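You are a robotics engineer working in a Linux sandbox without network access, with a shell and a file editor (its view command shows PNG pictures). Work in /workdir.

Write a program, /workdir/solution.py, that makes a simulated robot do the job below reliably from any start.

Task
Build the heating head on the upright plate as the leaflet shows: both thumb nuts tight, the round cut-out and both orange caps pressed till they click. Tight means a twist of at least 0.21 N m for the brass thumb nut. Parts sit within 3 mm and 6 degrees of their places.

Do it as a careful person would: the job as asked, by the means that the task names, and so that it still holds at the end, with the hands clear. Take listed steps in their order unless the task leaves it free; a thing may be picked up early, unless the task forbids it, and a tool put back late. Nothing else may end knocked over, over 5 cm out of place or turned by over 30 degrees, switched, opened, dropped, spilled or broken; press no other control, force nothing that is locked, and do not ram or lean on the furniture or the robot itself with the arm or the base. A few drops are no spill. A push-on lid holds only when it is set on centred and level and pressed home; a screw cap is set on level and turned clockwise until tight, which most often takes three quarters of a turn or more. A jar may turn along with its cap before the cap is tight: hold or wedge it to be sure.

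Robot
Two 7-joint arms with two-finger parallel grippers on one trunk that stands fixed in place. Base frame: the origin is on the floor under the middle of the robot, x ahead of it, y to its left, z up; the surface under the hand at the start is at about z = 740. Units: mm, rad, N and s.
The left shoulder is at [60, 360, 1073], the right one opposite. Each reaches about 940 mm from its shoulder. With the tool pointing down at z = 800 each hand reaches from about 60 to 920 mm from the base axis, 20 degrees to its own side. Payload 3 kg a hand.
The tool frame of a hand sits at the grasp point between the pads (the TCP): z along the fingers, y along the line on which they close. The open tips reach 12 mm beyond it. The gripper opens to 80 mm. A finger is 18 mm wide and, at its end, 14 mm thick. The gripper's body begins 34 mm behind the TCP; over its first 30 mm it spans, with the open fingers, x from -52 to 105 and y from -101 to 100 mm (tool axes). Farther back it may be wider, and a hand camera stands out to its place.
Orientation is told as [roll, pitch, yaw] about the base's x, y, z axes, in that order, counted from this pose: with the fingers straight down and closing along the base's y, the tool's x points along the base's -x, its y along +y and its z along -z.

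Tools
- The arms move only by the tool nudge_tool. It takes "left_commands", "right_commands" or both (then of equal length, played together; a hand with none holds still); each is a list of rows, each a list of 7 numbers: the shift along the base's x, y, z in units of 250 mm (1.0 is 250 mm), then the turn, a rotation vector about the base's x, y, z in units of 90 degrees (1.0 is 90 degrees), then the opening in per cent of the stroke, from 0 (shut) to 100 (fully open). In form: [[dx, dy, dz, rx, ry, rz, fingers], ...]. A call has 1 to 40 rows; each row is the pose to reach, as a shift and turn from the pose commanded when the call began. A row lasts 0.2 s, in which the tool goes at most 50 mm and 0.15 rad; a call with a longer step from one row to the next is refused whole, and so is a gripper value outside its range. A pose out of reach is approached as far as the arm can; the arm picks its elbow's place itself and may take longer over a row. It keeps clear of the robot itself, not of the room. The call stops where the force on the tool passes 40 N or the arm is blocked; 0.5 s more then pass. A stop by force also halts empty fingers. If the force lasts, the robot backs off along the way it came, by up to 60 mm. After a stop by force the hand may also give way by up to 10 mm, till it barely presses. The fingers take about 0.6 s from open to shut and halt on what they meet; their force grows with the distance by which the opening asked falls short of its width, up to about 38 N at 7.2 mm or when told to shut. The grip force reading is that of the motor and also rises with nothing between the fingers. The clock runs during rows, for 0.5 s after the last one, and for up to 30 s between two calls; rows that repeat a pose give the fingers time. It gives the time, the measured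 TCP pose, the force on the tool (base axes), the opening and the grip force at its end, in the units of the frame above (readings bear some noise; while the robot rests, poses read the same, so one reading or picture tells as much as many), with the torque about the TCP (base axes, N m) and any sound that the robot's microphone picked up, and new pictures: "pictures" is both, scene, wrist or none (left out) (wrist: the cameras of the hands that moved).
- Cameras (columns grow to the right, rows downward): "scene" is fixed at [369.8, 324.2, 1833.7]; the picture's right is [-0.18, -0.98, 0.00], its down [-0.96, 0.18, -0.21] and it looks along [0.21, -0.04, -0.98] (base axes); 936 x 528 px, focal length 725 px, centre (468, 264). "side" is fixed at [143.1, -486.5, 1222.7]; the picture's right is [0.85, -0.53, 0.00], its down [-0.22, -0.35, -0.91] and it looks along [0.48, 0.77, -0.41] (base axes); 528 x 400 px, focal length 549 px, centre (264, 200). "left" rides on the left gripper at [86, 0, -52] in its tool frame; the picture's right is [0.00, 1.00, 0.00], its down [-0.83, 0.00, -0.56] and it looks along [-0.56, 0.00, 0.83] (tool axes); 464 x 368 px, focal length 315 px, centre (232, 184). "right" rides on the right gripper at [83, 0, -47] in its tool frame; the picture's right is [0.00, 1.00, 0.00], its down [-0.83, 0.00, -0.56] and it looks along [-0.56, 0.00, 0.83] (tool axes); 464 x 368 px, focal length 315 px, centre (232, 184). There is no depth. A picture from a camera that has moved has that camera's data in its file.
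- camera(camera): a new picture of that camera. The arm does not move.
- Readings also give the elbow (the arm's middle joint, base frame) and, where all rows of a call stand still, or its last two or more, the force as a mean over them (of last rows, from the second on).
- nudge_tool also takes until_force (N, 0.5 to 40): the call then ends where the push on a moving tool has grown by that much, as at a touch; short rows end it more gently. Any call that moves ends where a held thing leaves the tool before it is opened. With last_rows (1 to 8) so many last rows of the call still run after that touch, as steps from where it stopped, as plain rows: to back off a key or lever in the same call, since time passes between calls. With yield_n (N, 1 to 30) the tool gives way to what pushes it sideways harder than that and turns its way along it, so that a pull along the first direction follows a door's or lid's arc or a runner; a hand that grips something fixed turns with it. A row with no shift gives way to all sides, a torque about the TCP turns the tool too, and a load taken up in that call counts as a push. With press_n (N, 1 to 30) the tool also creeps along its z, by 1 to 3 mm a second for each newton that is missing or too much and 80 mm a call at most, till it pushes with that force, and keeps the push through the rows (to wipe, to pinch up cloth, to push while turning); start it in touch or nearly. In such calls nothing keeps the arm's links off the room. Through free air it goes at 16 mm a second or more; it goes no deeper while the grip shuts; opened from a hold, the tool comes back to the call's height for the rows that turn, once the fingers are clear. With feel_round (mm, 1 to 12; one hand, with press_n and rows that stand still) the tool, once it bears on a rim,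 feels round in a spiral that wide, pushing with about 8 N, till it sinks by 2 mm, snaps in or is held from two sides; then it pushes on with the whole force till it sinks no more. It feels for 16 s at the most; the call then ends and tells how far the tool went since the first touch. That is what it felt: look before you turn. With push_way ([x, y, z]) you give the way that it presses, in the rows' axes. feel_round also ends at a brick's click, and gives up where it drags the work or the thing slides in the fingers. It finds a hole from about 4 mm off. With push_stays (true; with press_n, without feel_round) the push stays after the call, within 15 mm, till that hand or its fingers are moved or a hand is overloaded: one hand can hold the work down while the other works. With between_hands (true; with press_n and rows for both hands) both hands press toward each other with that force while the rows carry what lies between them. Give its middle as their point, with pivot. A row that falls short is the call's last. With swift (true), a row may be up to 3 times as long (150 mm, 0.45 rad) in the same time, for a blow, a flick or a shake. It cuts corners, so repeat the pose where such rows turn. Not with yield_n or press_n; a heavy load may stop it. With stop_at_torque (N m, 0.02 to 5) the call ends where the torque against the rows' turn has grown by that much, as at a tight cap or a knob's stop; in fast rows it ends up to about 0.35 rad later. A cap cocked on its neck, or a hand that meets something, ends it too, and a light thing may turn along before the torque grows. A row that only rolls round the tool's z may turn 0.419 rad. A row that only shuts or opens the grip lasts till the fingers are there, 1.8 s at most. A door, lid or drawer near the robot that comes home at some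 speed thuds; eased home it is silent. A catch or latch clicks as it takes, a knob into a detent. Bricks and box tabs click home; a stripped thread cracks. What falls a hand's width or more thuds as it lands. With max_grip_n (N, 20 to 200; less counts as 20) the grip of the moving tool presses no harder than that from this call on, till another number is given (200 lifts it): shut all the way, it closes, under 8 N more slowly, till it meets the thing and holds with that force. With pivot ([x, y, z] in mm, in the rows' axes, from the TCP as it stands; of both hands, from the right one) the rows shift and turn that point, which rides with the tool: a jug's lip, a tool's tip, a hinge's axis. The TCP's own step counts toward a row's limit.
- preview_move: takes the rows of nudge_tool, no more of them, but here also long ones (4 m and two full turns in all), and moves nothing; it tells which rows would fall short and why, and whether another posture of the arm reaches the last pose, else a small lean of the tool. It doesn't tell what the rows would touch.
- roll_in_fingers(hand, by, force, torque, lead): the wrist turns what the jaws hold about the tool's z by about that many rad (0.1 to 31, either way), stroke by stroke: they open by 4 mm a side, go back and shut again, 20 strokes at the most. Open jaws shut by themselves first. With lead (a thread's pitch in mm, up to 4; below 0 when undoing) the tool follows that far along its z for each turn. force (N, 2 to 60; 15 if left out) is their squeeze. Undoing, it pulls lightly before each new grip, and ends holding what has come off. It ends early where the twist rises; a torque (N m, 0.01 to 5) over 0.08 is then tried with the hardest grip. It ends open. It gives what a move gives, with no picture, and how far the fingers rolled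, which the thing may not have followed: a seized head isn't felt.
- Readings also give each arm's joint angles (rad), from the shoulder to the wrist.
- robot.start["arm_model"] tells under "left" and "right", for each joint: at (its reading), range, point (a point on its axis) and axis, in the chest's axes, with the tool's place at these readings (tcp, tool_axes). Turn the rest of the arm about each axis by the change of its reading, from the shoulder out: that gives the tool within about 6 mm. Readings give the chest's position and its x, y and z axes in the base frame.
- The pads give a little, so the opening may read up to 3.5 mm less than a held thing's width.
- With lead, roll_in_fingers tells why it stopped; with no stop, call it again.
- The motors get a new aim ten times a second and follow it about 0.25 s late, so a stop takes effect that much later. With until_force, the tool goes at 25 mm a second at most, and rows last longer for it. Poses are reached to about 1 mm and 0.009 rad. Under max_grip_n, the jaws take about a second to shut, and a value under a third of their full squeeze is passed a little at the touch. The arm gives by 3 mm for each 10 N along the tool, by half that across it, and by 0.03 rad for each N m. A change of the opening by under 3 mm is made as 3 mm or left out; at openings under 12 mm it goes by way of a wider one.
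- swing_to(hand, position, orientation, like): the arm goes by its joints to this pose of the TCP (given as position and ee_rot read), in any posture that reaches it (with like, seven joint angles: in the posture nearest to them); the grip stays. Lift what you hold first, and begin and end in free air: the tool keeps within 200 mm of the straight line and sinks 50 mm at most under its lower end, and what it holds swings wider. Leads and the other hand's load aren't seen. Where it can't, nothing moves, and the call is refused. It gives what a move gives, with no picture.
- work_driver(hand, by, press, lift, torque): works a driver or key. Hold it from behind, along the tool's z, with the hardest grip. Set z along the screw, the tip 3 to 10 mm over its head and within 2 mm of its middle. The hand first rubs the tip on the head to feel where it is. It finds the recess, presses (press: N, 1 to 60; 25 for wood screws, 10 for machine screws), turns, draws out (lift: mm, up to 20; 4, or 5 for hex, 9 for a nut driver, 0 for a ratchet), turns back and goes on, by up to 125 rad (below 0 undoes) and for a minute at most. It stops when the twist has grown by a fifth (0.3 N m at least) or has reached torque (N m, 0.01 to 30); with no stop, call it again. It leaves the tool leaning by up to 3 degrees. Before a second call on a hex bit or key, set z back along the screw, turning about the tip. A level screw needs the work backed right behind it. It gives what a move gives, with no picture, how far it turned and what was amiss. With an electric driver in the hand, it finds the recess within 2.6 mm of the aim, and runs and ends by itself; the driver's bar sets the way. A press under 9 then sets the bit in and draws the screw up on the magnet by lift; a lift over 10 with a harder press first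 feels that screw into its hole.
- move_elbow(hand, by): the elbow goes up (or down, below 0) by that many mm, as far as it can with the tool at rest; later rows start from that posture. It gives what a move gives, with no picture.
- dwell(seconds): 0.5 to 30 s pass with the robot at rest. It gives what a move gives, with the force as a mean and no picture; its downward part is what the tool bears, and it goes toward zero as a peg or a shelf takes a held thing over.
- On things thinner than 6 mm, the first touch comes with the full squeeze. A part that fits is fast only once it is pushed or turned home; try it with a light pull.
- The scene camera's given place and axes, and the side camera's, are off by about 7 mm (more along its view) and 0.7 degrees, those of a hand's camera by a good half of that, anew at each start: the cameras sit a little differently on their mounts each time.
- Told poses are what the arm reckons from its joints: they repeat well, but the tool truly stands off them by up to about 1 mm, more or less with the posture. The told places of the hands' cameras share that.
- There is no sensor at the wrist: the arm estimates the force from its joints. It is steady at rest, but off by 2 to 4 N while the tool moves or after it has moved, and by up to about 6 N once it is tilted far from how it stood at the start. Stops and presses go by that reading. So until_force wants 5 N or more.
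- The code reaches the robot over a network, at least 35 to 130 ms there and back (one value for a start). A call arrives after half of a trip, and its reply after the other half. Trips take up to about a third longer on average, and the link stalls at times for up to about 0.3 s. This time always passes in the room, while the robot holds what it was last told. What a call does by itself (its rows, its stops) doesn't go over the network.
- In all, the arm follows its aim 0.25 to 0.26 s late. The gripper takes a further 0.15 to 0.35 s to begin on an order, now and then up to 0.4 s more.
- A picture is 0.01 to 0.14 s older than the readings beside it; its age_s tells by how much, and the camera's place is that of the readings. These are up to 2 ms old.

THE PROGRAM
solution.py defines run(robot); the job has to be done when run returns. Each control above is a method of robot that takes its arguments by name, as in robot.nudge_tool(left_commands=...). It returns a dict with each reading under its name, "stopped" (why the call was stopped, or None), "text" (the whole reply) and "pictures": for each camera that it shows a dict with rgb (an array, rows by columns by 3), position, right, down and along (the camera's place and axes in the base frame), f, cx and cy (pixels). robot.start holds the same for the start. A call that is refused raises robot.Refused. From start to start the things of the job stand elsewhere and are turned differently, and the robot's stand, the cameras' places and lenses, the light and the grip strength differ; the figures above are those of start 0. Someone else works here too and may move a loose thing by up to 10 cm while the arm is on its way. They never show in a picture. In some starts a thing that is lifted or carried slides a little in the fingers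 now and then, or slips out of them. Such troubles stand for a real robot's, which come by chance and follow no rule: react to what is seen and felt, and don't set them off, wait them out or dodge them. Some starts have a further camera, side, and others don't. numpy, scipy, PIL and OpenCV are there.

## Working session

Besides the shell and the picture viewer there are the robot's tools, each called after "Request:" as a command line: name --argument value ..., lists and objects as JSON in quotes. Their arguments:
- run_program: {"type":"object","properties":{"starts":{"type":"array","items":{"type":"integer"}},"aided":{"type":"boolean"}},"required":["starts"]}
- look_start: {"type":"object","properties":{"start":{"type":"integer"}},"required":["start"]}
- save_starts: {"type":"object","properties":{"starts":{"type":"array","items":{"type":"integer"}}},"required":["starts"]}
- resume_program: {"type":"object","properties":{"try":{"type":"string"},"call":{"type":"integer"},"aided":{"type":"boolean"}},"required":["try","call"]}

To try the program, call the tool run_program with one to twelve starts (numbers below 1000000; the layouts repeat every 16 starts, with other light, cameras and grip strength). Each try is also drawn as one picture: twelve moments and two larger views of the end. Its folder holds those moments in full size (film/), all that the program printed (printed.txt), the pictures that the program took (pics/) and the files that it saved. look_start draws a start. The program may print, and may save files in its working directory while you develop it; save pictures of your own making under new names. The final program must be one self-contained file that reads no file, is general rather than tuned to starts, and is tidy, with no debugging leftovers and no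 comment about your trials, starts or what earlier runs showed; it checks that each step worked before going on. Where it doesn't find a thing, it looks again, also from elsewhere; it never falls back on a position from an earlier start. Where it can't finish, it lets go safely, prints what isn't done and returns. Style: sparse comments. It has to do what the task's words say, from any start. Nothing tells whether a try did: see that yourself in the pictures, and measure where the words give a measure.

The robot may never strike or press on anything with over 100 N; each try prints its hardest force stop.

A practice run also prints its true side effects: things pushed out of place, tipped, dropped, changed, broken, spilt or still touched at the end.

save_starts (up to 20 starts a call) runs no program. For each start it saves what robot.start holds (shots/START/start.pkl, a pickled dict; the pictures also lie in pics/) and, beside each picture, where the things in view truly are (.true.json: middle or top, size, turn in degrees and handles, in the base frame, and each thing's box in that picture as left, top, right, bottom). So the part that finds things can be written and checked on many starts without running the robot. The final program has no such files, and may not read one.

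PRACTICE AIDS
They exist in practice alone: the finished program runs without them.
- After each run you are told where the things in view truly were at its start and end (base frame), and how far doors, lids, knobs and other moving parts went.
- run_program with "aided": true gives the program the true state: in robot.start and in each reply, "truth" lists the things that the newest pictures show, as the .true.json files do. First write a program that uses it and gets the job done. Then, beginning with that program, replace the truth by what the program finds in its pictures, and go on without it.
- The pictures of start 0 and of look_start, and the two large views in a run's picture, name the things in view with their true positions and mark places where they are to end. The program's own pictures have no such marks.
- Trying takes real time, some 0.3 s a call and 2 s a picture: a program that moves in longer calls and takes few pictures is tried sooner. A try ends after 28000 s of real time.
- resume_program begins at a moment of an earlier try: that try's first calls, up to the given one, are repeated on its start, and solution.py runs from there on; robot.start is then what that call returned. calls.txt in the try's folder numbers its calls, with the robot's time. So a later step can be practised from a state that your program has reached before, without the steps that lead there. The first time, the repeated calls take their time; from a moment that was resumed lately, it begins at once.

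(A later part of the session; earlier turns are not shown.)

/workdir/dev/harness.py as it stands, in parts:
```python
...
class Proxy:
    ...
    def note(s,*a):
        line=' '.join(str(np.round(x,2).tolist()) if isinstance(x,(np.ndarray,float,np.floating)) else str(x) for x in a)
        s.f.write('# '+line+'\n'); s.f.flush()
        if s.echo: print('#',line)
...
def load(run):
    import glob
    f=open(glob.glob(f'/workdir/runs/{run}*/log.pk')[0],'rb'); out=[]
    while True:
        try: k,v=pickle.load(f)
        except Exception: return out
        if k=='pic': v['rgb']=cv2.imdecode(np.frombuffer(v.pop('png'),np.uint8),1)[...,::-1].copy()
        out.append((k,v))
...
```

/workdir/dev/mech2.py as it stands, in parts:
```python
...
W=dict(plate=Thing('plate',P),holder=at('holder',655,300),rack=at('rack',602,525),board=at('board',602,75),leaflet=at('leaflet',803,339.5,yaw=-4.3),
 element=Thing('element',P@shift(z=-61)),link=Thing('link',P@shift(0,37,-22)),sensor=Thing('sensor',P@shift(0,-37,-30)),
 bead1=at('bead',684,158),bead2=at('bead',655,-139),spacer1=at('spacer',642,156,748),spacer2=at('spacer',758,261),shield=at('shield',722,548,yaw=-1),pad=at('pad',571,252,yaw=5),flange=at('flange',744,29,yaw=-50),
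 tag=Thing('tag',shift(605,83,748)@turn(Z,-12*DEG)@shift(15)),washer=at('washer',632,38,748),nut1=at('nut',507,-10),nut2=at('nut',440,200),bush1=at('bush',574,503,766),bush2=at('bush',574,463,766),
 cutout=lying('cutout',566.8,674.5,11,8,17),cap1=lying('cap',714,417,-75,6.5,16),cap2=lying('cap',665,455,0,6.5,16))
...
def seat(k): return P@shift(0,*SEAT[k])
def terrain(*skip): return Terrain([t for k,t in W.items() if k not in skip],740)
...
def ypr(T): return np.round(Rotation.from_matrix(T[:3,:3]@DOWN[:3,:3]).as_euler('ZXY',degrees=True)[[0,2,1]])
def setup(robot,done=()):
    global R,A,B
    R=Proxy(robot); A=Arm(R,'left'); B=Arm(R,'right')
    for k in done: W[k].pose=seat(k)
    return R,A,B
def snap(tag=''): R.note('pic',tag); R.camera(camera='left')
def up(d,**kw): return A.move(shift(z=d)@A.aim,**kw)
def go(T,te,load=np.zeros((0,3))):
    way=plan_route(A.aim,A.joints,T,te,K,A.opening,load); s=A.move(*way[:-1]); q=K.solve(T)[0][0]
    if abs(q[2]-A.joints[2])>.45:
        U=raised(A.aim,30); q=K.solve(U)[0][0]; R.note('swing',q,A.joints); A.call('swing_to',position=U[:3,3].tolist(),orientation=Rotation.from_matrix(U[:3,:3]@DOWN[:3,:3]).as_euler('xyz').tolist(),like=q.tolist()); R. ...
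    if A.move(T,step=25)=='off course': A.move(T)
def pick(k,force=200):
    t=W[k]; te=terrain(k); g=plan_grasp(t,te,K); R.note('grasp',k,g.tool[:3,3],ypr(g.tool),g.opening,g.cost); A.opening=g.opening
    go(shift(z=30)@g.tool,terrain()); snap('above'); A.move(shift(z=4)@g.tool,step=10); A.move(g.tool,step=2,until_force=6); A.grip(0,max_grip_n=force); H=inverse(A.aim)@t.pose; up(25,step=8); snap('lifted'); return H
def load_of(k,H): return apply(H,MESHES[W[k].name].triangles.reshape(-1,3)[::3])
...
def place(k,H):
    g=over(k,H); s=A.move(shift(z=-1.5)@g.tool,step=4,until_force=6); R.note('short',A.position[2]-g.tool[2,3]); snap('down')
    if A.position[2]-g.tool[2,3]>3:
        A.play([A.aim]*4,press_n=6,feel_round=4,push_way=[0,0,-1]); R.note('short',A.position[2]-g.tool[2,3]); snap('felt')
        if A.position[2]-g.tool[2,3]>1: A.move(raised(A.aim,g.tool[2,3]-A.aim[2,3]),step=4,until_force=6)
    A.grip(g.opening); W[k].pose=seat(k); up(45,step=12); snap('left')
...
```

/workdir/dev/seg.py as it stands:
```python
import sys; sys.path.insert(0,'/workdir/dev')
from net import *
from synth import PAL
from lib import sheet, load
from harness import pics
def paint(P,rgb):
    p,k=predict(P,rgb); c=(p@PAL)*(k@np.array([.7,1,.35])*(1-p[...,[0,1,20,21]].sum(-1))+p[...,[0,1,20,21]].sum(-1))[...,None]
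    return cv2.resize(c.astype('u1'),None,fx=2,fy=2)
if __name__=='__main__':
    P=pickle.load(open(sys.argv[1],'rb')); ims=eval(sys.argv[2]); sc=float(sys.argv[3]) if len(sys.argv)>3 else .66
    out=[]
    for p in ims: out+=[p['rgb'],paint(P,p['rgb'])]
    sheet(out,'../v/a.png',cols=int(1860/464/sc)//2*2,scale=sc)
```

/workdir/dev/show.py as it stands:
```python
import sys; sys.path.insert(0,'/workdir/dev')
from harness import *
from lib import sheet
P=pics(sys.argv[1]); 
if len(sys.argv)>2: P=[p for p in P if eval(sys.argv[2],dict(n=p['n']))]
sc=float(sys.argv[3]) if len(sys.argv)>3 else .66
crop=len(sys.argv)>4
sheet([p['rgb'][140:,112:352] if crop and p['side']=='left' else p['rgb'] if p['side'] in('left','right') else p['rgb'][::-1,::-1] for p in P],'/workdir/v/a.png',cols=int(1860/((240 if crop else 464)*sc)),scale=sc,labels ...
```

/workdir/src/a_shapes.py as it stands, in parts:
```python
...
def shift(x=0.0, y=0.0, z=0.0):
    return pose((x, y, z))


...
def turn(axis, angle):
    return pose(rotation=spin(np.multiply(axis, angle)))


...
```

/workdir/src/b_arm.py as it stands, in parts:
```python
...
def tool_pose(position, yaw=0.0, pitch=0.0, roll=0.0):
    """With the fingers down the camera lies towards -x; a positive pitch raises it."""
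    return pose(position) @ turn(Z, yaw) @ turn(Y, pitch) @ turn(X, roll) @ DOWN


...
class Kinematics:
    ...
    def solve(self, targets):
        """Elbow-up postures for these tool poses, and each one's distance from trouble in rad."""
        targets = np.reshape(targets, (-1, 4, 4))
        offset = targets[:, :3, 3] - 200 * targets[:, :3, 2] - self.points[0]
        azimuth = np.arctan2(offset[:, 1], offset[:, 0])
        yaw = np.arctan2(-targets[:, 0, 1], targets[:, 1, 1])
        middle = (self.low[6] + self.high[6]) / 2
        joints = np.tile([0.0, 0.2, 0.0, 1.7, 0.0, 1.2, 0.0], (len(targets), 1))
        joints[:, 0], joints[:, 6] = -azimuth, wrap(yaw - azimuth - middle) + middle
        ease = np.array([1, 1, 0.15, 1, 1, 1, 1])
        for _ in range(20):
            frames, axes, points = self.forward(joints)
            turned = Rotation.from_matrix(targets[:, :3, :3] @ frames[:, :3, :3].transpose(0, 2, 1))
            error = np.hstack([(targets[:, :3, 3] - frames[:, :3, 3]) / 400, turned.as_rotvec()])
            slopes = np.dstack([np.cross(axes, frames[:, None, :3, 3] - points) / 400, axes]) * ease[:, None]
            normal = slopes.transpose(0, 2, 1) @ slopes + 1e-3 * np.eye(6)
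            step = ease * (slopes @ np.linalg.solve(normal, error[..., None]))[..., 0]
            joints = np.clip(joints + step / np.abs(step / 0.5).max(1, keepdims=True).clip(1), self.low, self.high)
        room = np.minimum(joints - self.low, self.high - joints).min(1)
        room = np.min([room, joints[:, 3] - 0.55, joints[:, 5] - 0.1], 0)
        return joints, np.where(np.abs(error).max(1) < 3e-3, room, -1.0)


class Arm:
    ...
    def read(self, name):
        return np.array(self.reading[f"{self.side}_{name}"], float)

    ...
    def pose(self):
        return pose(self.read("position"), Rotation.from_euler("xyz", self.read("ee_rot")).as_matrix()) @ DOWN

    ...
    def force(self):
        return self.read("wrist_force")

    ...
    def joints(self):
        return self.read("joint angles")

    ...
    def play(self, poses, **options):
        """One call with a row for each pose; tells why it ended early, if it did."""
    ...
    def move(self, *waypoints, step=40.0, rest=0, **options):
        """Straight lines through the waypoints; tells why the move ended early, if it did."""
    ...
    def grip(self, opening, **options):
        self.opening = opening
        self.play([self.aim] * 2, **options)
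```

```bash
cd /workdir; head -3 runs/013*/calls.txt; sed -n '100,104p;175,179p' runs/013*/calls.txt; wc -l runs/013*/calls.txt; dev/lg 014 0 34; tail -2 /tmp/n1.log
```

```text
1 3.6 s nudge_tool
2 6.4 s nudge_tool
3 7.7 s nudge_tool
100 123.2 s nudge_tool
101 124.7 s nudge_tool
102 124.8 s camera
103 129.4 s nudge_tool
104 130.4 s move_elbow
175 238.2 s camera
176 239.7 s nudge_tool
177 241.1 s nudge_tool
178 241.3 s camera
179 247.6 s nudge_tool
264 runs/013_start0/calls.txt
# grasp pad [575.78, 194.29, 758.26] [-93.0, 40.0, 0.0] 54.0 10.83
1 8r d=(-79.4 -106.2 14.7) g=54.0  -> (575.7 195.0 939.2) F(-0.3 -2.0 0.4) w=53.4 gf=0 
2 7r d=(0.0 -0.1 -151.4) g=54.0  -> (575.9 193.3 788.7) F(-1.3 -2.0 0.8) w=53.4 gf=0 
4 3r d=(-0.0 0.2 -26.1) g=54.0  -> (575.8 193.9 762.0) F(-0.2 -1.4 0.1) w=53.4 gf=0 
5 2r d=(-0.0 0.1 -3.9) g=54.0 uf=6 -> (575.9 193.8 758.3) F(-0.2 -0.9 0.0) w=53.4 gf=0 
6 2r d=(0.0 0.0 0.0) g=0.0 max_grip_n=200 -> (576.0 193.7 758.4) F(-1.4 -0.4 2.8) w=43.3 gf=38 
7 4r d=(0.0 0.0 25.0) g=0.0  -> (576.1 194.2 783.0) F(0.0 -0.6 -0.9) w=43.3 gf=37 
# set down pad [472.2, 507.48, 758.33] [90.0, 40.0, 0.0] fall 0.0
9 36r d=(-86.4 236.1 125.9) g=0.0  -> (489.5 430.9 909.2) F(1.2 -1.0 0.1) w=43.3 gf=38 
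10 12r d=(-17.3 77.1 -0.0) g=0.0  -> (471.9 507.9 908.6) F(-0.6 0.3 -1.7) w=43.3 gf=38 
11 6r d=(0.1 -0.1 -135.7) g=0.0  -> (472.5 507.3 773.4) F(0.6 -0.2 -0.7) w=43.3 gf=37 
13 6r d=(-0.1 0.0 -16.0) g=0.0 uf=6 -> (472.4 507.7 758.1) F(-0.1 0.2 -0.1) w=43.3 gf=38 TOUCH
14 2r d=(0.0 0.0 0.0) g=52.0  -> (472.4 507.7 758.1) F(-0.2 0.2 -0.4) w=52.3 gf=0 
15 5r d=(0.0 0.0 45.0) g=52.0  -> (471.8 507.6 802.9) F(-0.5 -0.2 -0.5) w=52.3 gf=0 
# grasp pad [481.46, 439.58, 754.88] [-82.0, 10.0, 0.0] 54.0 3.61
17 34r d=(9.2 -68.1 0.0) g=54.0  -> (481.6 439.0 803.7) F(-0.2 -0.7 0.1) w=55.4 gf=0 
18 1r d=(-0.0 0.1 -18.3) g=54.0  -> (481.5 439.5 785.4) F(-1.1 -0.6 0.2) w=55.4 gf=0 
20 3r d=(-0.0 0.0 -26.1) g=54.0  -> (481.5 439.3 763.1) F(-3.1 0.5 11.5) w=55.4 gf=2 
21 2r d=(0.0 0.0 -4.0) g=54.0 uf=6 -> (481.6 439.2 763.2) F(-1.1 -1.8 1.9) w=55.4 gf=0 TOUCH
22 2r d=(0.0 0.0 0.0) g=0.0 max_grip_n=200 -> (481.4 438.9 763.3) F(-1.6 -1.7 3.2) w=0.0 gf=27 
23 4r d=(0.0 0.0 25.0) g=0.0  -> (481.7 439.8 788.3) F(0.1 -0.8 -0.7) w=0.0 gf=27 
# release pad [655.28, 289.18, 896.2] [-90.0, 10.0, -0.0] 50.0 0.33 drop 0.0
25 14r d=(173.7 -150.1 163.0) g=0.0  -> (655.2 289.4 950.7) F(-0.8 -1.5 -0.3) w=0.0 gf=27 
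26 1r d=(0.0 -0.0 -3.9) g=0.0  -> (655.0 289.0 947.0) F(-0.8 -1.6 0.0) w=0.0 gf=27 
28 14r d=(0.1 0.0 -52.5) g=0.0 uf=6 -> (654.8 290.9 893.8) F(-0.4 1.8 -0.3) w=0.0 gf=27 
# short -2.4
30 2r d=(0.0 0.0 0.0) g=50.0  -> (655.3 289.7 894.9) F(-0.6 -0.3 -0.8) w=50.3 gf=0 
31 4r d=(0.0 0.0 45.0) g=50.0  -> (655.3 289.4 939.6) F(-0.1 -0.5 0.2) w=50.3 gf=0 
# grasp flange [744.0, 29.0, 753.5] [40.0, 0.0, 0.0] 60.0 0.29
33 20r d=(88.7 -260.6 0.0) g=60.0  -> (743.9 28.7 939.5) F(-0.2 -1.1 0.3) w=60.5 gf=0 
34 7r d=(0.0 0.1 -156.3) g=60.0  -> (744.4 28.5 783.8) F(0.6 -0.7 0.0) w=60.5 gf=0 
0.93 step 26301 loss 0.1283 0.0667
0.97 step 27260 loss 0.1299 0.0640
```

```bash
cd /workdir/dev; python3 show.py 014 "True" 0.5
```

```text
(no output)
```

View /workdir/v/a.png

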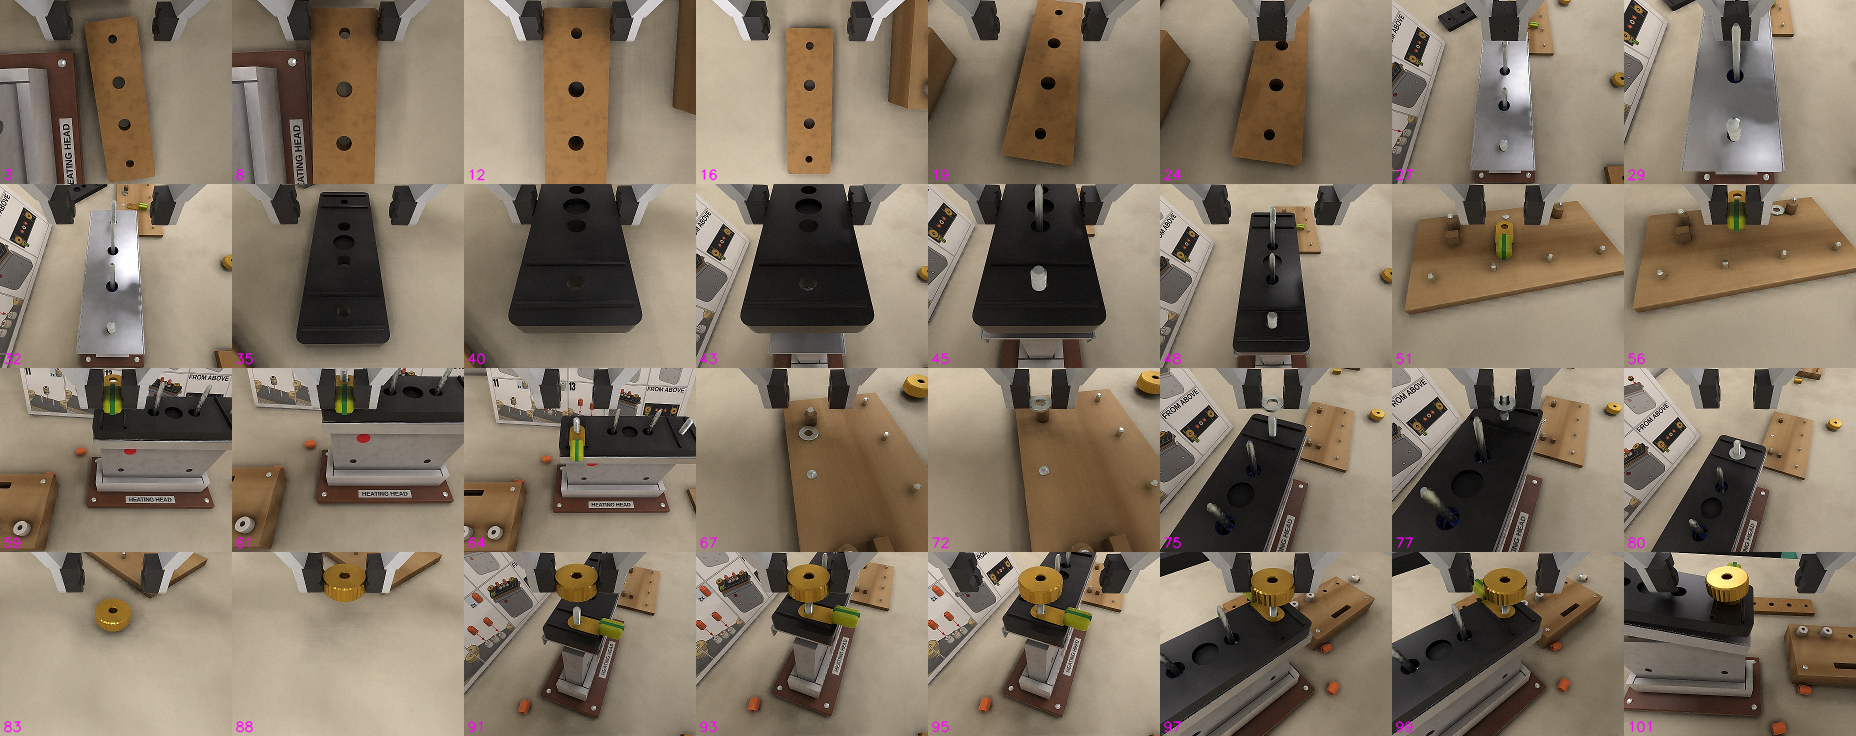

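```bash
cd /workdir; awk '{ if ($1 ~ /^[0-9]+$/) n=$1; if (n>=88) print }' runs/014*/calls.log | grep -v -e " camera " -e "# pic" | cut -c1-420; cd dev; python3 - <<'E'
from harness import *
for k,v in load('014'):
    if k=='call' and v['name']=='roll_in_fingers': print(v['o']['left_joint angles'],v['o']['left_wrist_torque'],[a for a in v['o'] if not a.startswith(('left','right'))],v['o']['stopped'])
E
python3 show.py 014 "n>90" 1
```

```text
# release nut1 [655.29, 356.05, 915.29] [-70.0, 0.0, -0.0] 34.0 0.18 drop 1.23
89 t=384 l 23r d=(148.3 365.9 161.1) g=0.0  -> (655.4 356.4 944.7) rot(0.004 -0.002 -1.220) F(-0.2 -1.3 -1.1) w=26.9 gf=38 
90 t=385 l 1r d=(-0.0 -0.1 -13.0) g=0.0  -> (655.3 356.0 931.9) rot(0.002 0.000 -1.222) F(0.8 -1.4 -1.6) w=26.9 gf=38 
92 t=387 l 7r d=(-0.0 0.0 -19.7) g=0.0 until_force=6 -> (655.4 356.7 919.7) rot(0.000 0.000 -1.222) F(-0.2 -1.1 0.1) w=26.9 gf=38 stopped in row 7 (left hand): the force on the tool changed by as much as was asked; the commanded pose now lies on the row's line, as far along as the tool got
# nut bottom 47.64
94 t=430 l roll_in_fingers by=6.3 lead=1.0 torque=0.3 force=20 -> (655.0 356.4 919.9) rot(-0.002 -0.005 -1.213) F(-1.3 -1.5 0.1) w=80.0 gf=0 fingers rolled: 6.301 | strokes: 4
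# 
96 t=473 l roll_in_fingers by=6.3 lead=1.0 torque=0.3 force=20 -> (652.5 357.9 918.3) rot(0.007 -0.019 2.476) F(0.4 -1.2 -0.4) w=26.5 gf=18 fingers rolled: 3.648 | strokes: 5 | stopped: the arm has no room for the strokes
# 
98 t=502 l roll_in_fingers by=6.3 lead=1.0 torque=0.3 force=20 -> (654.9 355.7 919.1) rot(0.002 -0.021 2.452) F(0.0 -0.4 -1.0) w=41.7 gf=0 fingers rolled: 6.301 | strokes: 3
# 
100 t=550 l roll_in_fingers by=6.3 lead=1.0 torque=0.3 force=20 -> (654.2 356.9 924.0) rot(-0.025 -0.019 -3.101) F(1.5 4.4 0.2) w=79.2 gf=0 stopped: the force on the tool changed by as much as was asked; the commanded pose is now the measured one | fingers rolled: 0.506 | strokes: 1
# 
[-0.143, 0.335, 0.154, 2.04, -0.065, 0.771, -1.166] [0.15, -0.17, -0.02] ['stopped', 'text', 't', 'chest position', 'chest axes', 'fingers rolled', 'strokes'] None
[-0.524, 0.389, 0.552, 2.028, -0.284, 0.817, -3.609] [0.32, -0.21, -0.04] ['stopped', 'text', 't', 'chest position', 'chest axes', 'fingers rolled', 'strokes'] the arm has no room for the strokes
[-0.674, 0.443, 0.721, 2.012, -0.403, 0.846, -3.552] [0.06, -0.07, -0.16] ['stopped', 'text', 't', 'chest position', 'chest axes', 'fingers rolled', 'strokes'] None
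[-0.525, 0.387, 0.564, 2.016, -0.307, 0.84, -2.885] [0.32, -0.05, 0.06] ['stopped', 'text', 't', 'chest position', 'chest axes', 'fingers rolled', 'strokes'] the force on the tool changed by as much as was asked; the commanded pose is now the measured one
```

View /workdir/v/a.png

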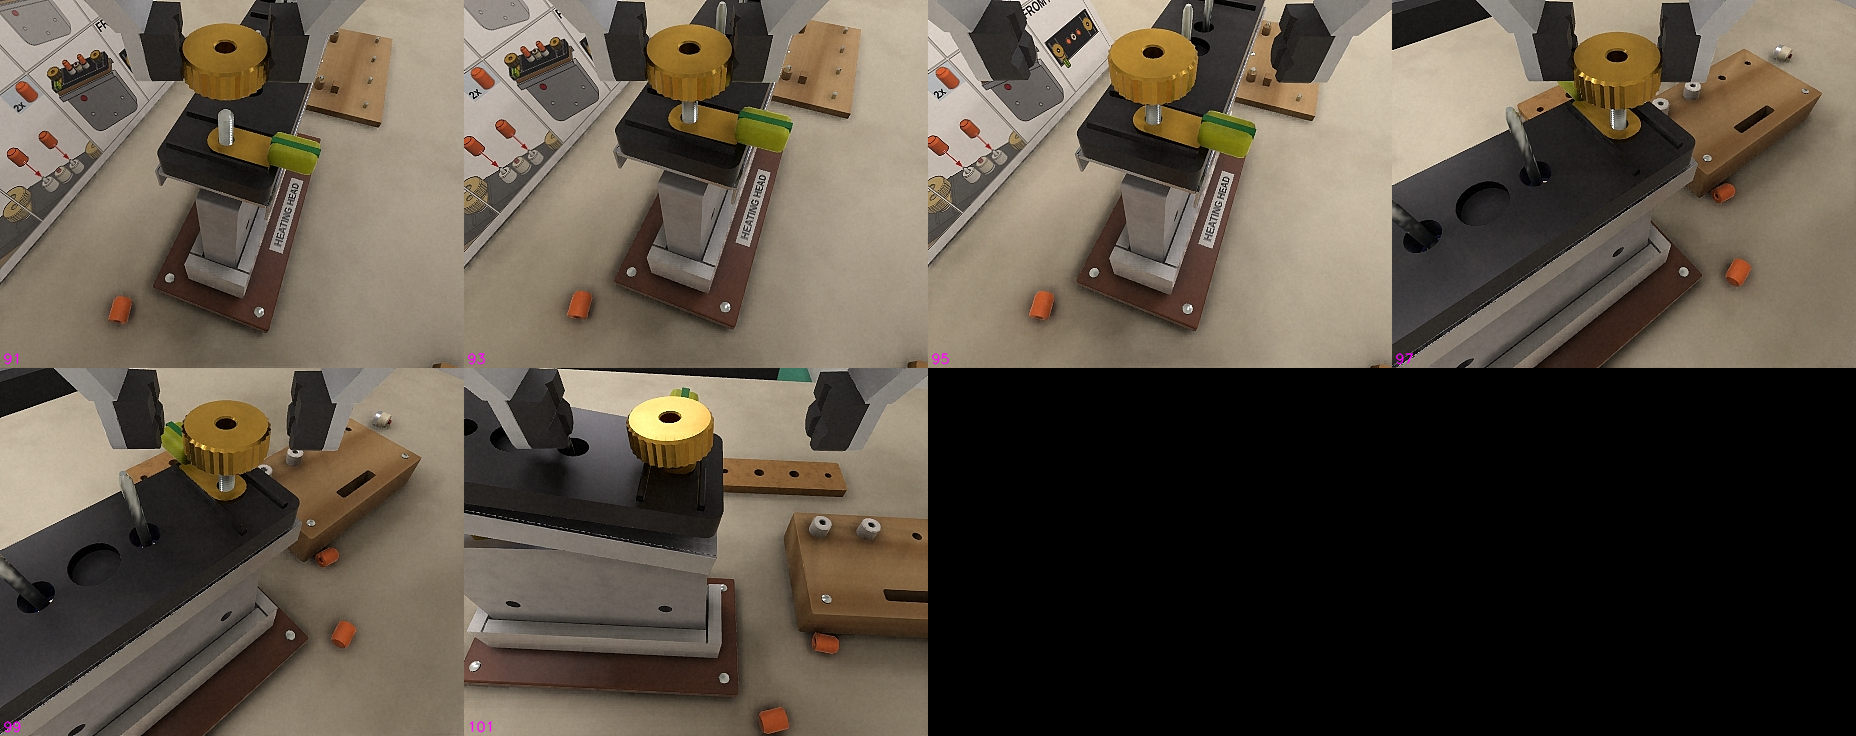

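```bash
cd /workdir
sed -i 's/joints\[:, 5\] - 0.1\]/joints[:, 5] + 0.15]/' src/b_arm.py
cat >> dev/mech2.py <<'E'
def about(T,c,a,dz=0): return shift(*c[:2],dz)@turn(Z,a)@shift(*-np.array(c[:2]))@T
def stroke(c,angle,dz=0,step=.35,**kw):
    n=int(np.ceil(abs(angle)/step)); T=A.aim; return A.play([about(T,c,angle*(i+1)/n,dz*(i+1)/n) for i in range(n)],**kw)
def tq(): return A.read('wrist_torque')[2]
E
cat > solution.py <<'E'
import sys; sys.path.insert(0,'/workdir/dev')
from mech2 import *
def run(robot):
    R,A,B=setup(robot,('bead1','bead2','spacer1','spacer2','shield'))
    W['pad'].pose=shift(476,445,740)@turn(Z,1*DEG); place('pad',pick('pad'))
    for k in('flange','tag','washer'): place(k,pick(k))
    H=pick('nut1'); c=seat('nut1')[:3,3]
    T=tool_pose((c[0],c[1],930),85*DEG); go(T,terrain('nut1'),load_of('nut1',H)); snap('over')
    A.move(shift(z=-20)@T,step=3,until_force=6); R.note('nut bottom',(A.pose@H)[2,3]-853); snap('down')
    for i in range(9):
        s=stroke(A.aim[:3,3],-np.pi*1.05,press_n=5,stop_at_torque=.3); print(i,A.position,ypr(A.pose),A.force,tq(),A.joints[[2,6]],s); snap('turned')
        if s and s!='off course': break
        A.grip(33); A.move(pose((c[0],c[1],A.aim[2,3]),tool_pose((0,0,0),yawof(A.aim))[:3,:3])); stroke(c,85*DEG-yawof(A.aim),step=.41); A.grip(0,max_grip_n=25)
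def yawof(T):
    y=np.arctan2(-T[0,1],T[1,1]); return y-2*np.pi if y>2.2 else y
E

```

```text
(no output)
```

Request:
resume_program --try "014_start0" --call 192

```text
start 0: the program ran to its end; ended at 412 s after 92 calls; force stops 0; side effects: hh nut is still touched; picture: runs/015_start0/film.png
truly, at the start (base frame, mm): hairpin heating element middle [632.0, 525.0, 804.0], turned -90.0 degrees; brass heat sensor middle [522.0, 412.0, 763.0], turned 21.0 degrees; red thermal link middle [477.0, 520.0, 758.0], turned 118.0 degrees; blue ceramic bead middle [684.0, 158.0, 746.0], turned -140.0 degrees; steel spacer middle [758.0, 261.0, 749.0], turned -62.0 degrees; white ceramic bush middle [574.0, 503.0, 775.0], turned -90.0 degrees; blue ceramic bead middle [655.0, -139.0, 746.0], turned -8.0 degrees; steel spacer middle [642.0, 156.0, 757.0], turned 92.0 degrees; white ceramic bush middle [574.0, 463.0, 775.0], turned -90.0 degrees; steel heat shield middle [722.0, 548.0, 746.0], turned -91.0 degrees; brown insulating pad middle [571.0, 252.0, 745.0], turned 95.0 degrees; black flange middle [744.0, 29.0, 746.0], turned 40.0 degrees; yellow earth tag middle [605.0, 83.0, 753.0], turned -102.0 degrees; steel washer middle [632.0, 38.0, 749.0], turned -94.0 degrees; brass thumb nut middle [507.0, -10.0, 747.0], turned -165.0 degrees; orange terminal cap middle [714.0, 417.0, 746.0], turned -75.0 degrees
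truly, at the end (base frame, mm): hairpin heating element middle [653.0, 298.0, 853.0], turned -90.0 degrees; steel spacer middle [653.0, 241.0, 863.0], turned -172.0 degrees; white ceramic bush middle [574.0, 503.0, 775.0], turned -90.0 degrees; white ceramic bush middle [574.0, 463.0, 775.0], turned -90.0 degrees; steel heat shield middle [653.0, 297.0, 869.0], turned -91.0 degrees; brown insulating pad middle [653.0, 296.0, 880.0], turned -91.0 degrees; black flange middle [653.0, 296.0, 892.0], turned -90.0 degrees; yellow earth tag middle [638.0, 351.0, 901.0], turned -85.0 degrees; brass thumb nut middle [652.0, 352.0, 909.0], turned 160.0 degrees; orange terminal cap middle [714.0, 417.0, 746.0], turned -75.0 degrees; brass thumb nut middle [434.0, 221.0, 747.0], turned -8.0 degrees; orange terminal cap middle [661.0, 462.0, 746.0], turned 81.0 degrees; round safety cut-out middle [569.0, 674.0, 748.0], turned -169.0 degrees; large heating plate middle [654.0, 298.0, 827.0], turned -90.0 degrees; leaflet middle [899.0, 331.0, 873.0], turned -94.0 degrees; brass cross screw middle [568.0, -341.0, 757.0], turned -90.0 degrees
0 [655.6 356.6 919. ] [-104.    0.   -0.] [-0.7 -2.1  4.4] -0.06 [ 0.298 -1.716] None
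1 [656.1 356.3 916. ] [-104.   -0.   -0.] [-2.9 -0.3  4.9] 0.0 [ 0.297 -1.709] None
2 [659.5 352.1 911.8] [-7. -0.  1.] [-0.3  1.9  0. ] 0.12 [ 0.04  -0.084] stopped in row 6 (left hand): the torque grew by the amount asked; the commanded pose is now the measured one
```

```bash
cd /workdir; W=170 dev/lg 015 66 99; cd dev; python3 show.py 015 "n>66" 1
```

```text
66 12r d=(-147.9 -254.1 0.0) g=38.0  -> (507.4 -9.8 953.5) F(-0.6 -0.7 -0.4) w=37.8 gf=0 
67 7r d=(-0.1 -0.0 -164.8) g=38.0  -> (507.1 -10.2 789.0) F(-0.6 -1.4 0.8) w=37.8 gf=0 
69 3r d=(-0.0 0.0 -26.0) g=38.0  -> (507.3 -9.9 762.3) F(0.5 -0.3 0.1) w=37.8 gf=0 
70 2r d=(-0.1 -0.0 -3.9) g=38.0 uf=6 -> (507.6 -10.0 759.3) F(-0.2 -0.3 -0.7) w=37.8 gf=0 
71 2r d=(0.0 0.0 0.0) g=0.0 max_grip_n=200 -> (507.5 -10.0 759.1) F(0.0 -0.5 -0.7) w=26.5 gf=38 
72 4r d=(0.0 0.0 25.0) g=0.0  -> (507.2 -10.1 783.9) F(-0.5 -0.8 -1.6) w=26.5 gf=38 
74 18r d=(148.0 366.1 161.1) g=0.0  -> (655.3 355.9 945.5) F(0.1 -0.7 -0.3) w=26.5 gf=38 
75 1r d=(-0.0 0.0 -15.2) g=0.0  -> (654.9 356.1 929.9) F(-0.6 -0.8 -0.7) w=26.5 gf=38 
77 7r d=(0.1 0.0 -20.0) g=0.0 uf=6 -> (655.2 356.5 919.9) F(0.1 -1.1 0.1) w=26.5 gf=38 TOUCH
# nut bottom 47.83
79 10r d=(0.0 0.0 0.0) g=0.0 press_n=5 stop_at_torque=0.3 -> (655.6 356.6 919.0) F(-0.7 -2.1 4.4) w=26.5 gf=38 
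81 2r d=(0.0 0.0 0.0) g=33.0  -> (655.5 356.6 918.9) F(0.4 -1.7 -0.3) w=32.4 gf=0 
82 1r d=(-0.4 -0.5 0.0) g=33.0  -> (654.5 355.7 916.6) F(-0.3 -1.7 -1.0) w=32.4 gf=0 
83 9r d=(1.3 0.9 -0.0) g=33.0  -> (655.8 357.1 916.9) F(0.0 -1.6 -0.4) w=32.4 gf=0 
84 2r d=(0.0 0.0 0.0) g=0.0 max_grip_n=25 -> (655.4 356.7 916.8) F(-0.7 -1.8 -0.4) w=27.3 gf=22 
85 10r d=(0.0 -0.0 0.0) g=0.0 press_n=5 stop_at_torque=0.3 -> (656.1 356.3 916.0) F(-2.9 -0.3 4.9) w=27.3 gf=22 
87 2r d=(0.0 0.0 0.0) g=33.0  -> (655.9 356.3 916.0) F(-0.8 -0.5 -0.5) w=33.1 gf=0 
88 1r d=(-0.9 -0.2 0.0) g=33.0  -> (655.1 356.5 915.7) F(-1.7 -0.3 4.1) w=33.5 gf=1 
89 9r d=(-0.0 -0.0 -0.0) g=33.0  -> (655.2 360.4 914.7) F(1.3 5.9 1.8) w=33.1 gf=0 
90 2r d=(0.0 0.0 0.0) g=0.0 max_grip_n=25 -> (655.1 360.1 914.5) F(1.1 5.9 2.0) w=26.1 gf=22 
91 10r d=(0.0 0.0 0.0) g=0.0 press_n=5 stop_at_torque=0.3 -> (659.5 352.1 911.8) F(-0.3 1.9 0.0) w=26.5 gf=23 stopped in row 6 (left hand): the torque grew by the amount 
```

View /workdir/v/a.png

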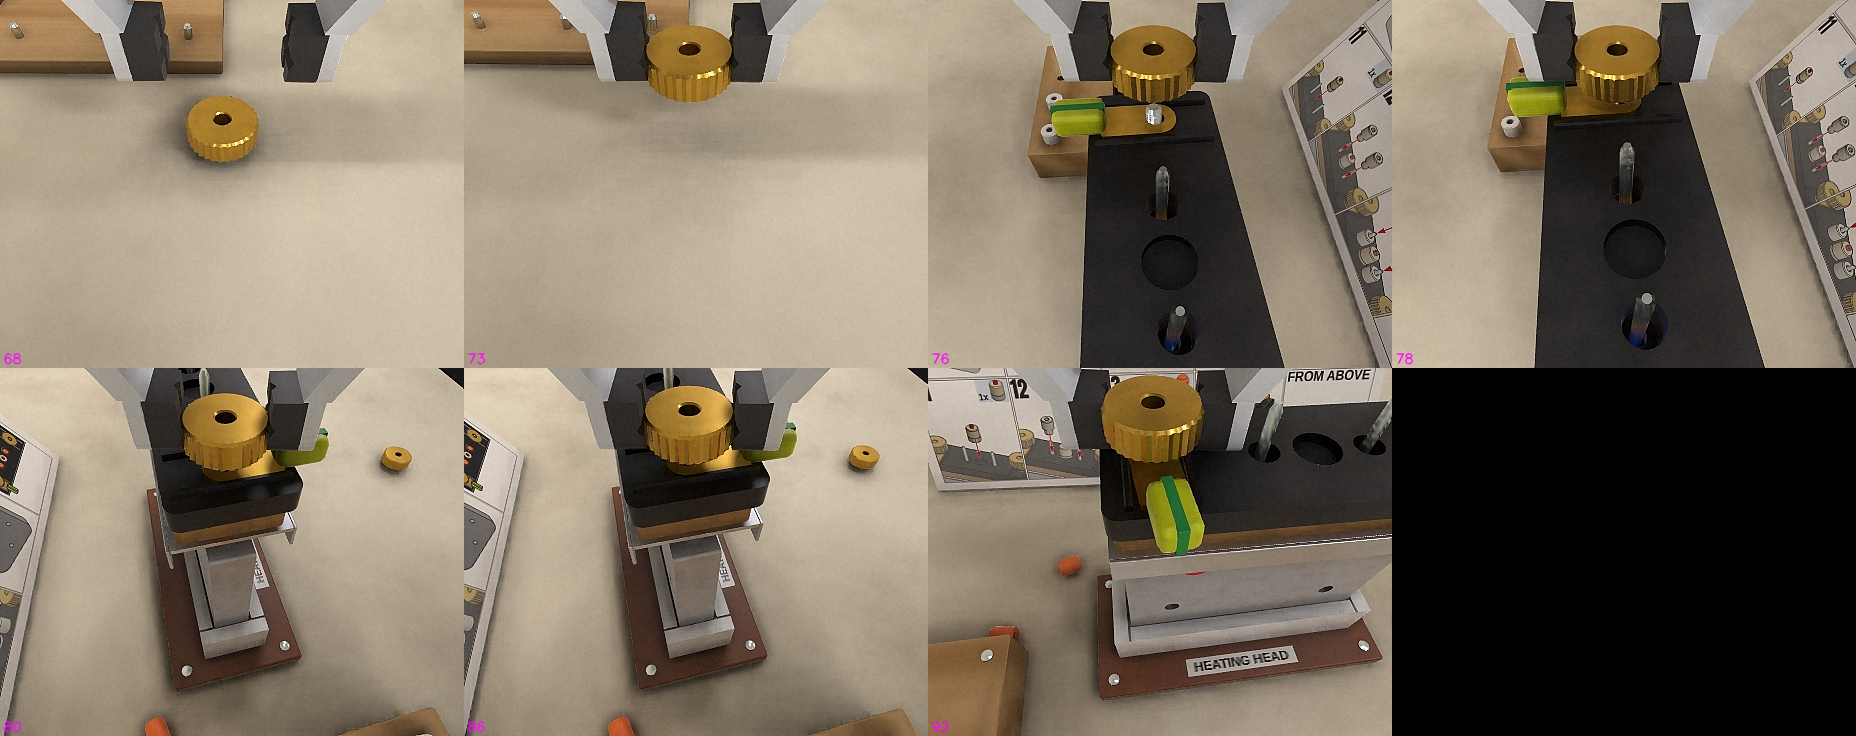

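```bash
cd /workdir
cat > solution.py <<'E'
import sys; sys.path.insert(0,'/workdir/dev')
from mech2 import *
def run(robot):
    R,A,B=setup(robot)
    A.opening=0; c=np.array([655.3,356.3]); 
    for i in range(10):
        s=stroke(c,-4.6,dz=-1.8 if i==0 else -.8,step=.35,stop_at_torque=.2); print(i,A.position,ypr(A.pose),A.force,tq(),A.joints[[2,6]],A.width,s); snap('turned')
        if s and s!='off course': break
        y=yawof(A.aim); A.grip(33); T=tool_pose((*c,918.8),y); A.play([T]+[tool_pose((*c,918.8),a) for a in np.linspace(y,85*DEG,13)[1:]]); A.grip(0,max_grip_n=200)
    for i in range(3): A.play([A.aim]*3); print('rest',ypr(A.pose),tq())
    for i in range(14):
        s=stroke(c,-.04,step=.02); print('step',round(yawof(A.pose),3),A.force,tq(),s,[l for l in A.reading['text'].split('\n') if 'sound' in l])
        if abs(tq())>.6: break
    A.grip(33); print(tq()); up(40); snap()
def yawof(T):
    y=np.arctan2(-T[0,1],T[1,1]); return y-2*np.pi if y>2.2 else y
E

```

```text
(no output)
```

Request:
resume_program --try "015_start0" --call 269

```text
start 0: the program ran to its end; ended at 475 s after 52 calls; force stops 0; side effects: none; picture: runs/016_start0/film.png
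truly, at the start (base frame, mm): hairpin heating element middle [632.0, 525.0, 804.0], turned -90.0 degrees; brass heat sensor middle [522.0, 412.0, 763.0], turned 21.0 degrees; red thermal link middle [477.0, 520.0, 758.0], turned 118.0 degrees; blue ceramic bead middle [684.0, 158.0, 746.0], turned -140.0 degrees; steel spacer middle [758.0, 261.0, 749.0], turned -62.0 degrees; white ceramic bush middle [574.0, 503.0, 775.0], turned -90.0 degrees; blue ceramic bead middle [655.0, -139.0, 746.0], turned -8.0 degrees; steel spacer middle [642.0, 156.0, 757.0], turned 92.0 degrees; white ceramic bush middle [574.0, 463.0, 775.0], turned -90.0 degrees; steel heat shield middle [722.0, 548.0, 746.0], turned -91.0 degrees; brown insulating pad middle [571.0, 252.0, 745.0], turned 95.0 degrees; black flange middle [744.0, 29.0, 746.0], turned 40.0 degrees; yellow earth tag middle [605.0, 83.0, 753.0], turned -102.0 degrees; steel washer middle [632.0, 38.0, 749.0], turned -94.0 degrees; brass thumb nut middle [507.0, -10.0, 747.0], turned -165.0 degrees; orange terminal cap middle [714.0, 417.0, 746.0], turned -75.0 degrees
truly, at the end (base frame, mm): hairpin heating element middle [655.0, 300.0, 852.0], turned -90.0 degrees; steel spacer middle [655.0, 243.0, 863.0], turned -172.0 degrees; white ceramic bush middle [574.0, 503.0, 775.0], turned -90.0 degrees; white ceramic bush middle [574.0, 463.0, 775.0], turned -90.0 degrees; steel heat shield middle [656.0, 299.0, 868.0], turned -90.0 degrees; brown insulating pad middle [656.0, 299.0, 879.0], turned -90.0 degrees; black flange middle [655.0, 299.0, 890.0], turned -90.0 degrees; yellow earth tag middle [640.0, 356.0, 899.0], turned -90.0 degrees; steel washer middle [655.0, 244.0, 895.0], turned -66.0 degrees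; brass thumb nut middle [655.0, 356.0, 903.0], turned -19.0 degrees; orange terminal cap middle [714.0, 417.0, 746.0], turned -75.0 degrees; brass thumb nut middle [434.0, 221.0, 747.0], turned -8.0 degrees; orange terminal cap middle [661.0, 462.0, 746.0], turned 81.0 degrees; round safety cut-out middle [569.0, 674.0, 748.0], turned -169.0 degrees; large heating plate middle [655.0, 300.0, 826.0], turned -90.0 degrees; leaflet middle [899.0, 331.0, 873.0], turned -94.0 degrees
0 [654.5 356.4 918.9] [-179.    0.   -0.] [-0.2  0.   2.4] -0.02 [ 0.487 -2.944] 26.5 None
1 [654.9 356.4 917.8] [-178.    0.    0.] [0.  0.9 0.3] -0.01 [ 0.478 -2.946] 26.5 None
2 [655.6 356.4 917.7] [-179.    0.    0.] [0.1 0.  0.3] -0.02 [ 0.475 -2.955] 26.9 None
3 [655.6 356.3 917.8] [-179.   -0.   -0.] [-2.1  0.  -0.2] 0.0 [ 0.469 -2.957] 26.9 None
4 [655.3 356.3 918.2] [-179.    0.    0.] [ 1.9 -1.8 -0.8] -0.04 [ 0.466 -2.955] 26.1 None
5 [655.7 356.3 917.8] [-179.   -0.    0.] [ 0.4 -1.6  0.6] -0.2 [ 0.468 -2.957] 26.1 None
6 [655.6 356.1 918.8] [-41.   0.   0.] [-0.6 -1.  -0.5] -0.02 [ 0.11  -0.672] 26.5 stopped in row 9 (left hand): the torque grew by the amount asked; the commanded pose is now the measured one
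rest [-41.   0.   0.] -0.04
rest [-41.   0.   0.] -0.05
rest [-41.   0.   0.] -0.05
step -0.756 [-0.2 -1.2 -1. ] -0.06 None []
step -0.794 [ 0.  -0.8 -0.6] -0.06 None []
step -0.838 [ 0.1 -1.1 -1.1] -0.07 None []
step -0.876 [-0.4 -1.1 -0.9] -0.02 None []
step -0.916 [-0.3 -1.6 -0.7] -0.01 None []
step -0.955 [-0.1 -1.  -0.5] 0.03 None []
step -0.993 [-0.5 -0.5 -0.7] 0.01 None []
step -1.033 [-0.2  0.1 -0.8] 0.04 None []
step -1.079 [-0.2 -0.4 -0.3] 0.07 None []
step -1.113 [ 0.2 -1.1 -0.5] 0.13 None []
step -1.152 [ 0.4 -1.4 -0.3] 0.2 None []
step -1.192 [ 0.4 -0.9 -0.3] 0.25 None []
step -1.237 [-0.3 -0.6 -0.5] 0.14 None []
step -1.27 [-0.4 -0.2 -0.6] 0.25 None []
0.06
```

```bash
cd /workdir; tail -5 runs/016*/calls.txt; cat > solution.py <<'E'
import sys; sys.path.insert(0,'/workdir/dev')
from mech2 import *
def nut():
    o=R.camera(camera='left'); t=o.get('truth'); t=t if isinstance(t,list) else sum([v if isinstance(v,list) else v.get('things',[]) for v in t.values()],[])
    return [(x['name'][-5:],x['centre'],x['yaw']) for x in t if ('nut' in x['name'] or 'tag' in x['name']) and x['centre'][2]>850]
def run(robot):
    R,A,B=setup(robot); globals()['R']=R
    A.opening=0; c=np.array([655.3,356.3]); print(nut())
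    for i in range(24):
        s=stroke(c,-.06,step=.03); print('step',round(yawof(A.pose)/DEG,1),A.force,tq(),A.width,s,[l for l in A.reading['text'].split('\n') if 'sound' in l or 'crack' in l],nut() if i%2 else '')
    A.grip(33); print(tq()); up(40); snap()
def yawof(T):
    y=np.arctan2(-T[0,1],T[1,1]); return y-2*np.pi if y>2.2 else y
E

```

```text
317 471.2 s nudge_tool
318 472.3 s nudge_tool
319 473.8 s nudge_tool
320 474.6 s nudge_tool
321 474.9 s camera
```

Request:
resume_program --try "016_start0" --call 318 --aided true

```text
start 0: the program ran to its end; ended at 503 s after 40 calls; force stops 0; side effects: none; picture: runs/017_start0/film.png
truly, at the start (base frame, mm): hairpin heating element middle [632.0, 525.0, 804.0], turned -90.0 degrees; brass heat sensor middle [522.0, 412.0, 763.0], turned 21.0 degrees; red thermal link middle [477.0, 520.0, 758.0], turned 118.0 degrees; blue ceramic bead middle [684.0, 158.0, 746.0], turned -140.0 degrees; steel spacer middle [758.0, 261.0, 749.0], turned -62.0 degrees; white ceramic bush middle [574.0, 503.0, 775.0], turned -90.0 degrees; blue ceramic bead middle [655.0, -139.0, 746.0], turned -8.0 degrees; steel spacer middle [642.0, 156.0, 757.0], turned 92.0 degrees; white ceramic bush middle [574.0, 463.0, 775.0], turned -90.0 degrees; steel heat shield middle [722.0, 548.0, 746.0], turned -91.0 degrees; brown insulating pad middle [571.0, 252.0, 745.0], turned 95.0 degrees; black flange middle [744.0, 29.0, 746.0], turned 40.0 degrees; yellow earth tag middle [605.0, 83.0, 753.0], turned -102.0 degrees; steel washer middle [632.0, 38.0, 749.0], turned -94.0 degrees; brass thumb nut middle [507.0, -10.0, 747.0], turned -165.0 degrees; orange terminal cap middle [714.0, 417.0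, 746.0], turned -75.0 degrees
truly, at the end (base frame, mm): hairpin heating element middle [655.0, 300.0, 852.0], turned -90.0 degrees; steel spacer middle [655.0, 243.0, 863.0], turned -172.0 degrees; white ceramic bush middle [574.0, 503.0, 775.0], turned -90.0 degrees; white ceramic bush middle [574.0, 463.0, 775.0], turned -90.0 degrees; steel heat shield middle [655.0, 299.0, 868.0], turned -91.0 degrees; brown insulating pad middle [655.0, 299.0, 879.0], turned -91.0 degrees; black flange middle [655.0, 299.0, 890.0], turned -90.0 degrees; yellow earth tag middle [640.0, 356.0, 899.0], turned -90.0 degrees; steel washer middle [655.0, 244.0, 895.0], turned -67.0 degrees; brass thumb nut middle [655.0, 356.0, 903.0], turned -47.0 degrees; brass thumb nut middle [434.0, 221.0, 747.0], turned -8.0 degrees; orange terminal cap middle [661.0, 462.0, 746.0], turned 81.0 degrees; round safety cut-out middle [569.0, 674.0, 748.0], turned -169.0 degrees; large heating plate middle [655.0, 300.0, 826.0], turned -90.0 degrees; leaflet middle [899.0, 331.0, 873.0], turned -94.0 degrees; brass cross screw middle [568.0, -341.0, 757.0], turned -90.0 degrees
[('h tag', [640.0, 356.0, 899.0], -90.0), ('b nut', [655.0, 356.0, 903.0], -19.0)]
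step -76.4 [-0.7 -1.2 -1.5] 0.18 26.5 None [] 
step -79.8 [-0.9 -1.4 -1.1] 0.2 26.5 None [] [('h tag', [640.0, 356.0, 899.0], -90.0), ('b nut', [655.0, 356.0, 903.0], -26.0)]
step -83.2 [-0.4 -0.9 -1.3] 0.19 26.5 None [] 
step -86.5 [-0.7 -0.6 -0.6] 0.23 26.5 None [] [('h tag', [640.0, 356.0, 899.0], -90.0), ('b nut', [655.0, 356.0, 903.0], -32.0)]
step -89.9 [-0.7 -2.  -0.6] 0.34 26.5 None [] 
step -93.5 [-1.1 -1.2 -1.1] 0.21 26.9 None [] [('h tag', [640.0, 356.0, 899.0], -90.0), ('b nut', [655.0, 356.0, 903.0], -36.0)]
step -97.0 [-1.7 -1.1  0.1] 0.1 26.9 None [] 
step -100.3 [-1.8 -1.1 -0.2] 0.14 26.5 None [] [('h tag', [640.0, 356.0, 899.0], -90.0), ('b nut', [655.0, 356.0, 903.0], -37.0)]
step -103.9 [-1.2 -1.5 -0.2] 0.07 26.5 None [] 
step -107.4 [-1.2 -1.7 -0.2] 0.01 26.5 None [] [('h tag', [640.0, 356.0, 899.0], -90.0), ('b nut', [655.0, 356.0, 903.0], -37.0)]
step -110.8 [-0.8 -1.8 -0.8] 0.15 26.1 None [] 
step -113.8 [-0.6 -1.  -0.4] 0.24 26.1 None [] [('h tag', [640.0, 356.0, 899.0], -90.0), ('b nut', [655.0, 356.0, 903.0], -37.0)]
step -117.4 [ 0.1 -1.4 -0.9] 0.26 26.1 None [] 
step -121.0 [-0.3 -0.9 -0.3] 0.25 26.1 None [] [('h tag', [640.0, 356.0, 899.0], -90.0), ('b nut', [655.0, 356.0, 903.0], -42.0)]
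step -124.0 [-0.4 -0.5  0.2] 0.36 26.5 None [] 
step -127.8 [0.2 1.1 0.7] 0.25 26.5 None [] [('h tag', [640.0, 356.0, 899.0], -90.0), ('b nut', [655.0, 356.0, 903.0], -45.0)]
step -131.1 [-0.5 -0.2  0. ] 0.16 26.5 None [] 
step -134.8 [-1.1 -0.9  0.1] 0.06 26.9 None [] [('h tag', [640.0, 356.0, 899.0], -90.0), ('b nut', [655.0, 356.0, 903.0], -46.0)]
step -138.4 [-0.7 -0.9  0.5] 0.02 26.9 None [] 
step -141.8 [-1.4 -0.9 -0.3] -0.05 26.5 None [] [('h tag', [640.0, 356.0, 899.0], -90.0), ('b nut', [655.0, 356.0, 903.0], -46.0)]
step -145.5 [-1.  -0.6 -0.4] -0.04 26.5 None [] 
step -148.6 [-1.  -0.3 -0.2] 0.07 26.1 None [] [('h tag', [640.0, 356.0, 899.0], -90.0), ('b nut', [655.0, 356.0, 903.0], -46.0)]
step -151.8 [-1.  -0.4  0.5] 0.24 26.1 None [] 
step -155.0 [-1.3 -0.6  0.4] 0.3 26.1 None [] [('h tag', [640.0, 356.0, 899.0], -90.0), ('b nut', [655.0, 356.0, 903.0], -47.0)]
-0.11
```

```bash
cd /workdir/dev
tail -1 /tmp/n1.log; (python3 synth.py gen 12 60 > /tmp/gen.log 2>&1 &) ; python3 seg.py n1.pkl "[p for p in pics('013') if p['n'] in (10,14,39,47,55,78,98,103,156,164,173,182)]+[p for p in pics('015') if p['n'] in (76,80,92)]"
```

```text
0.97 step 27260 loss 0.1299 0.0640
```

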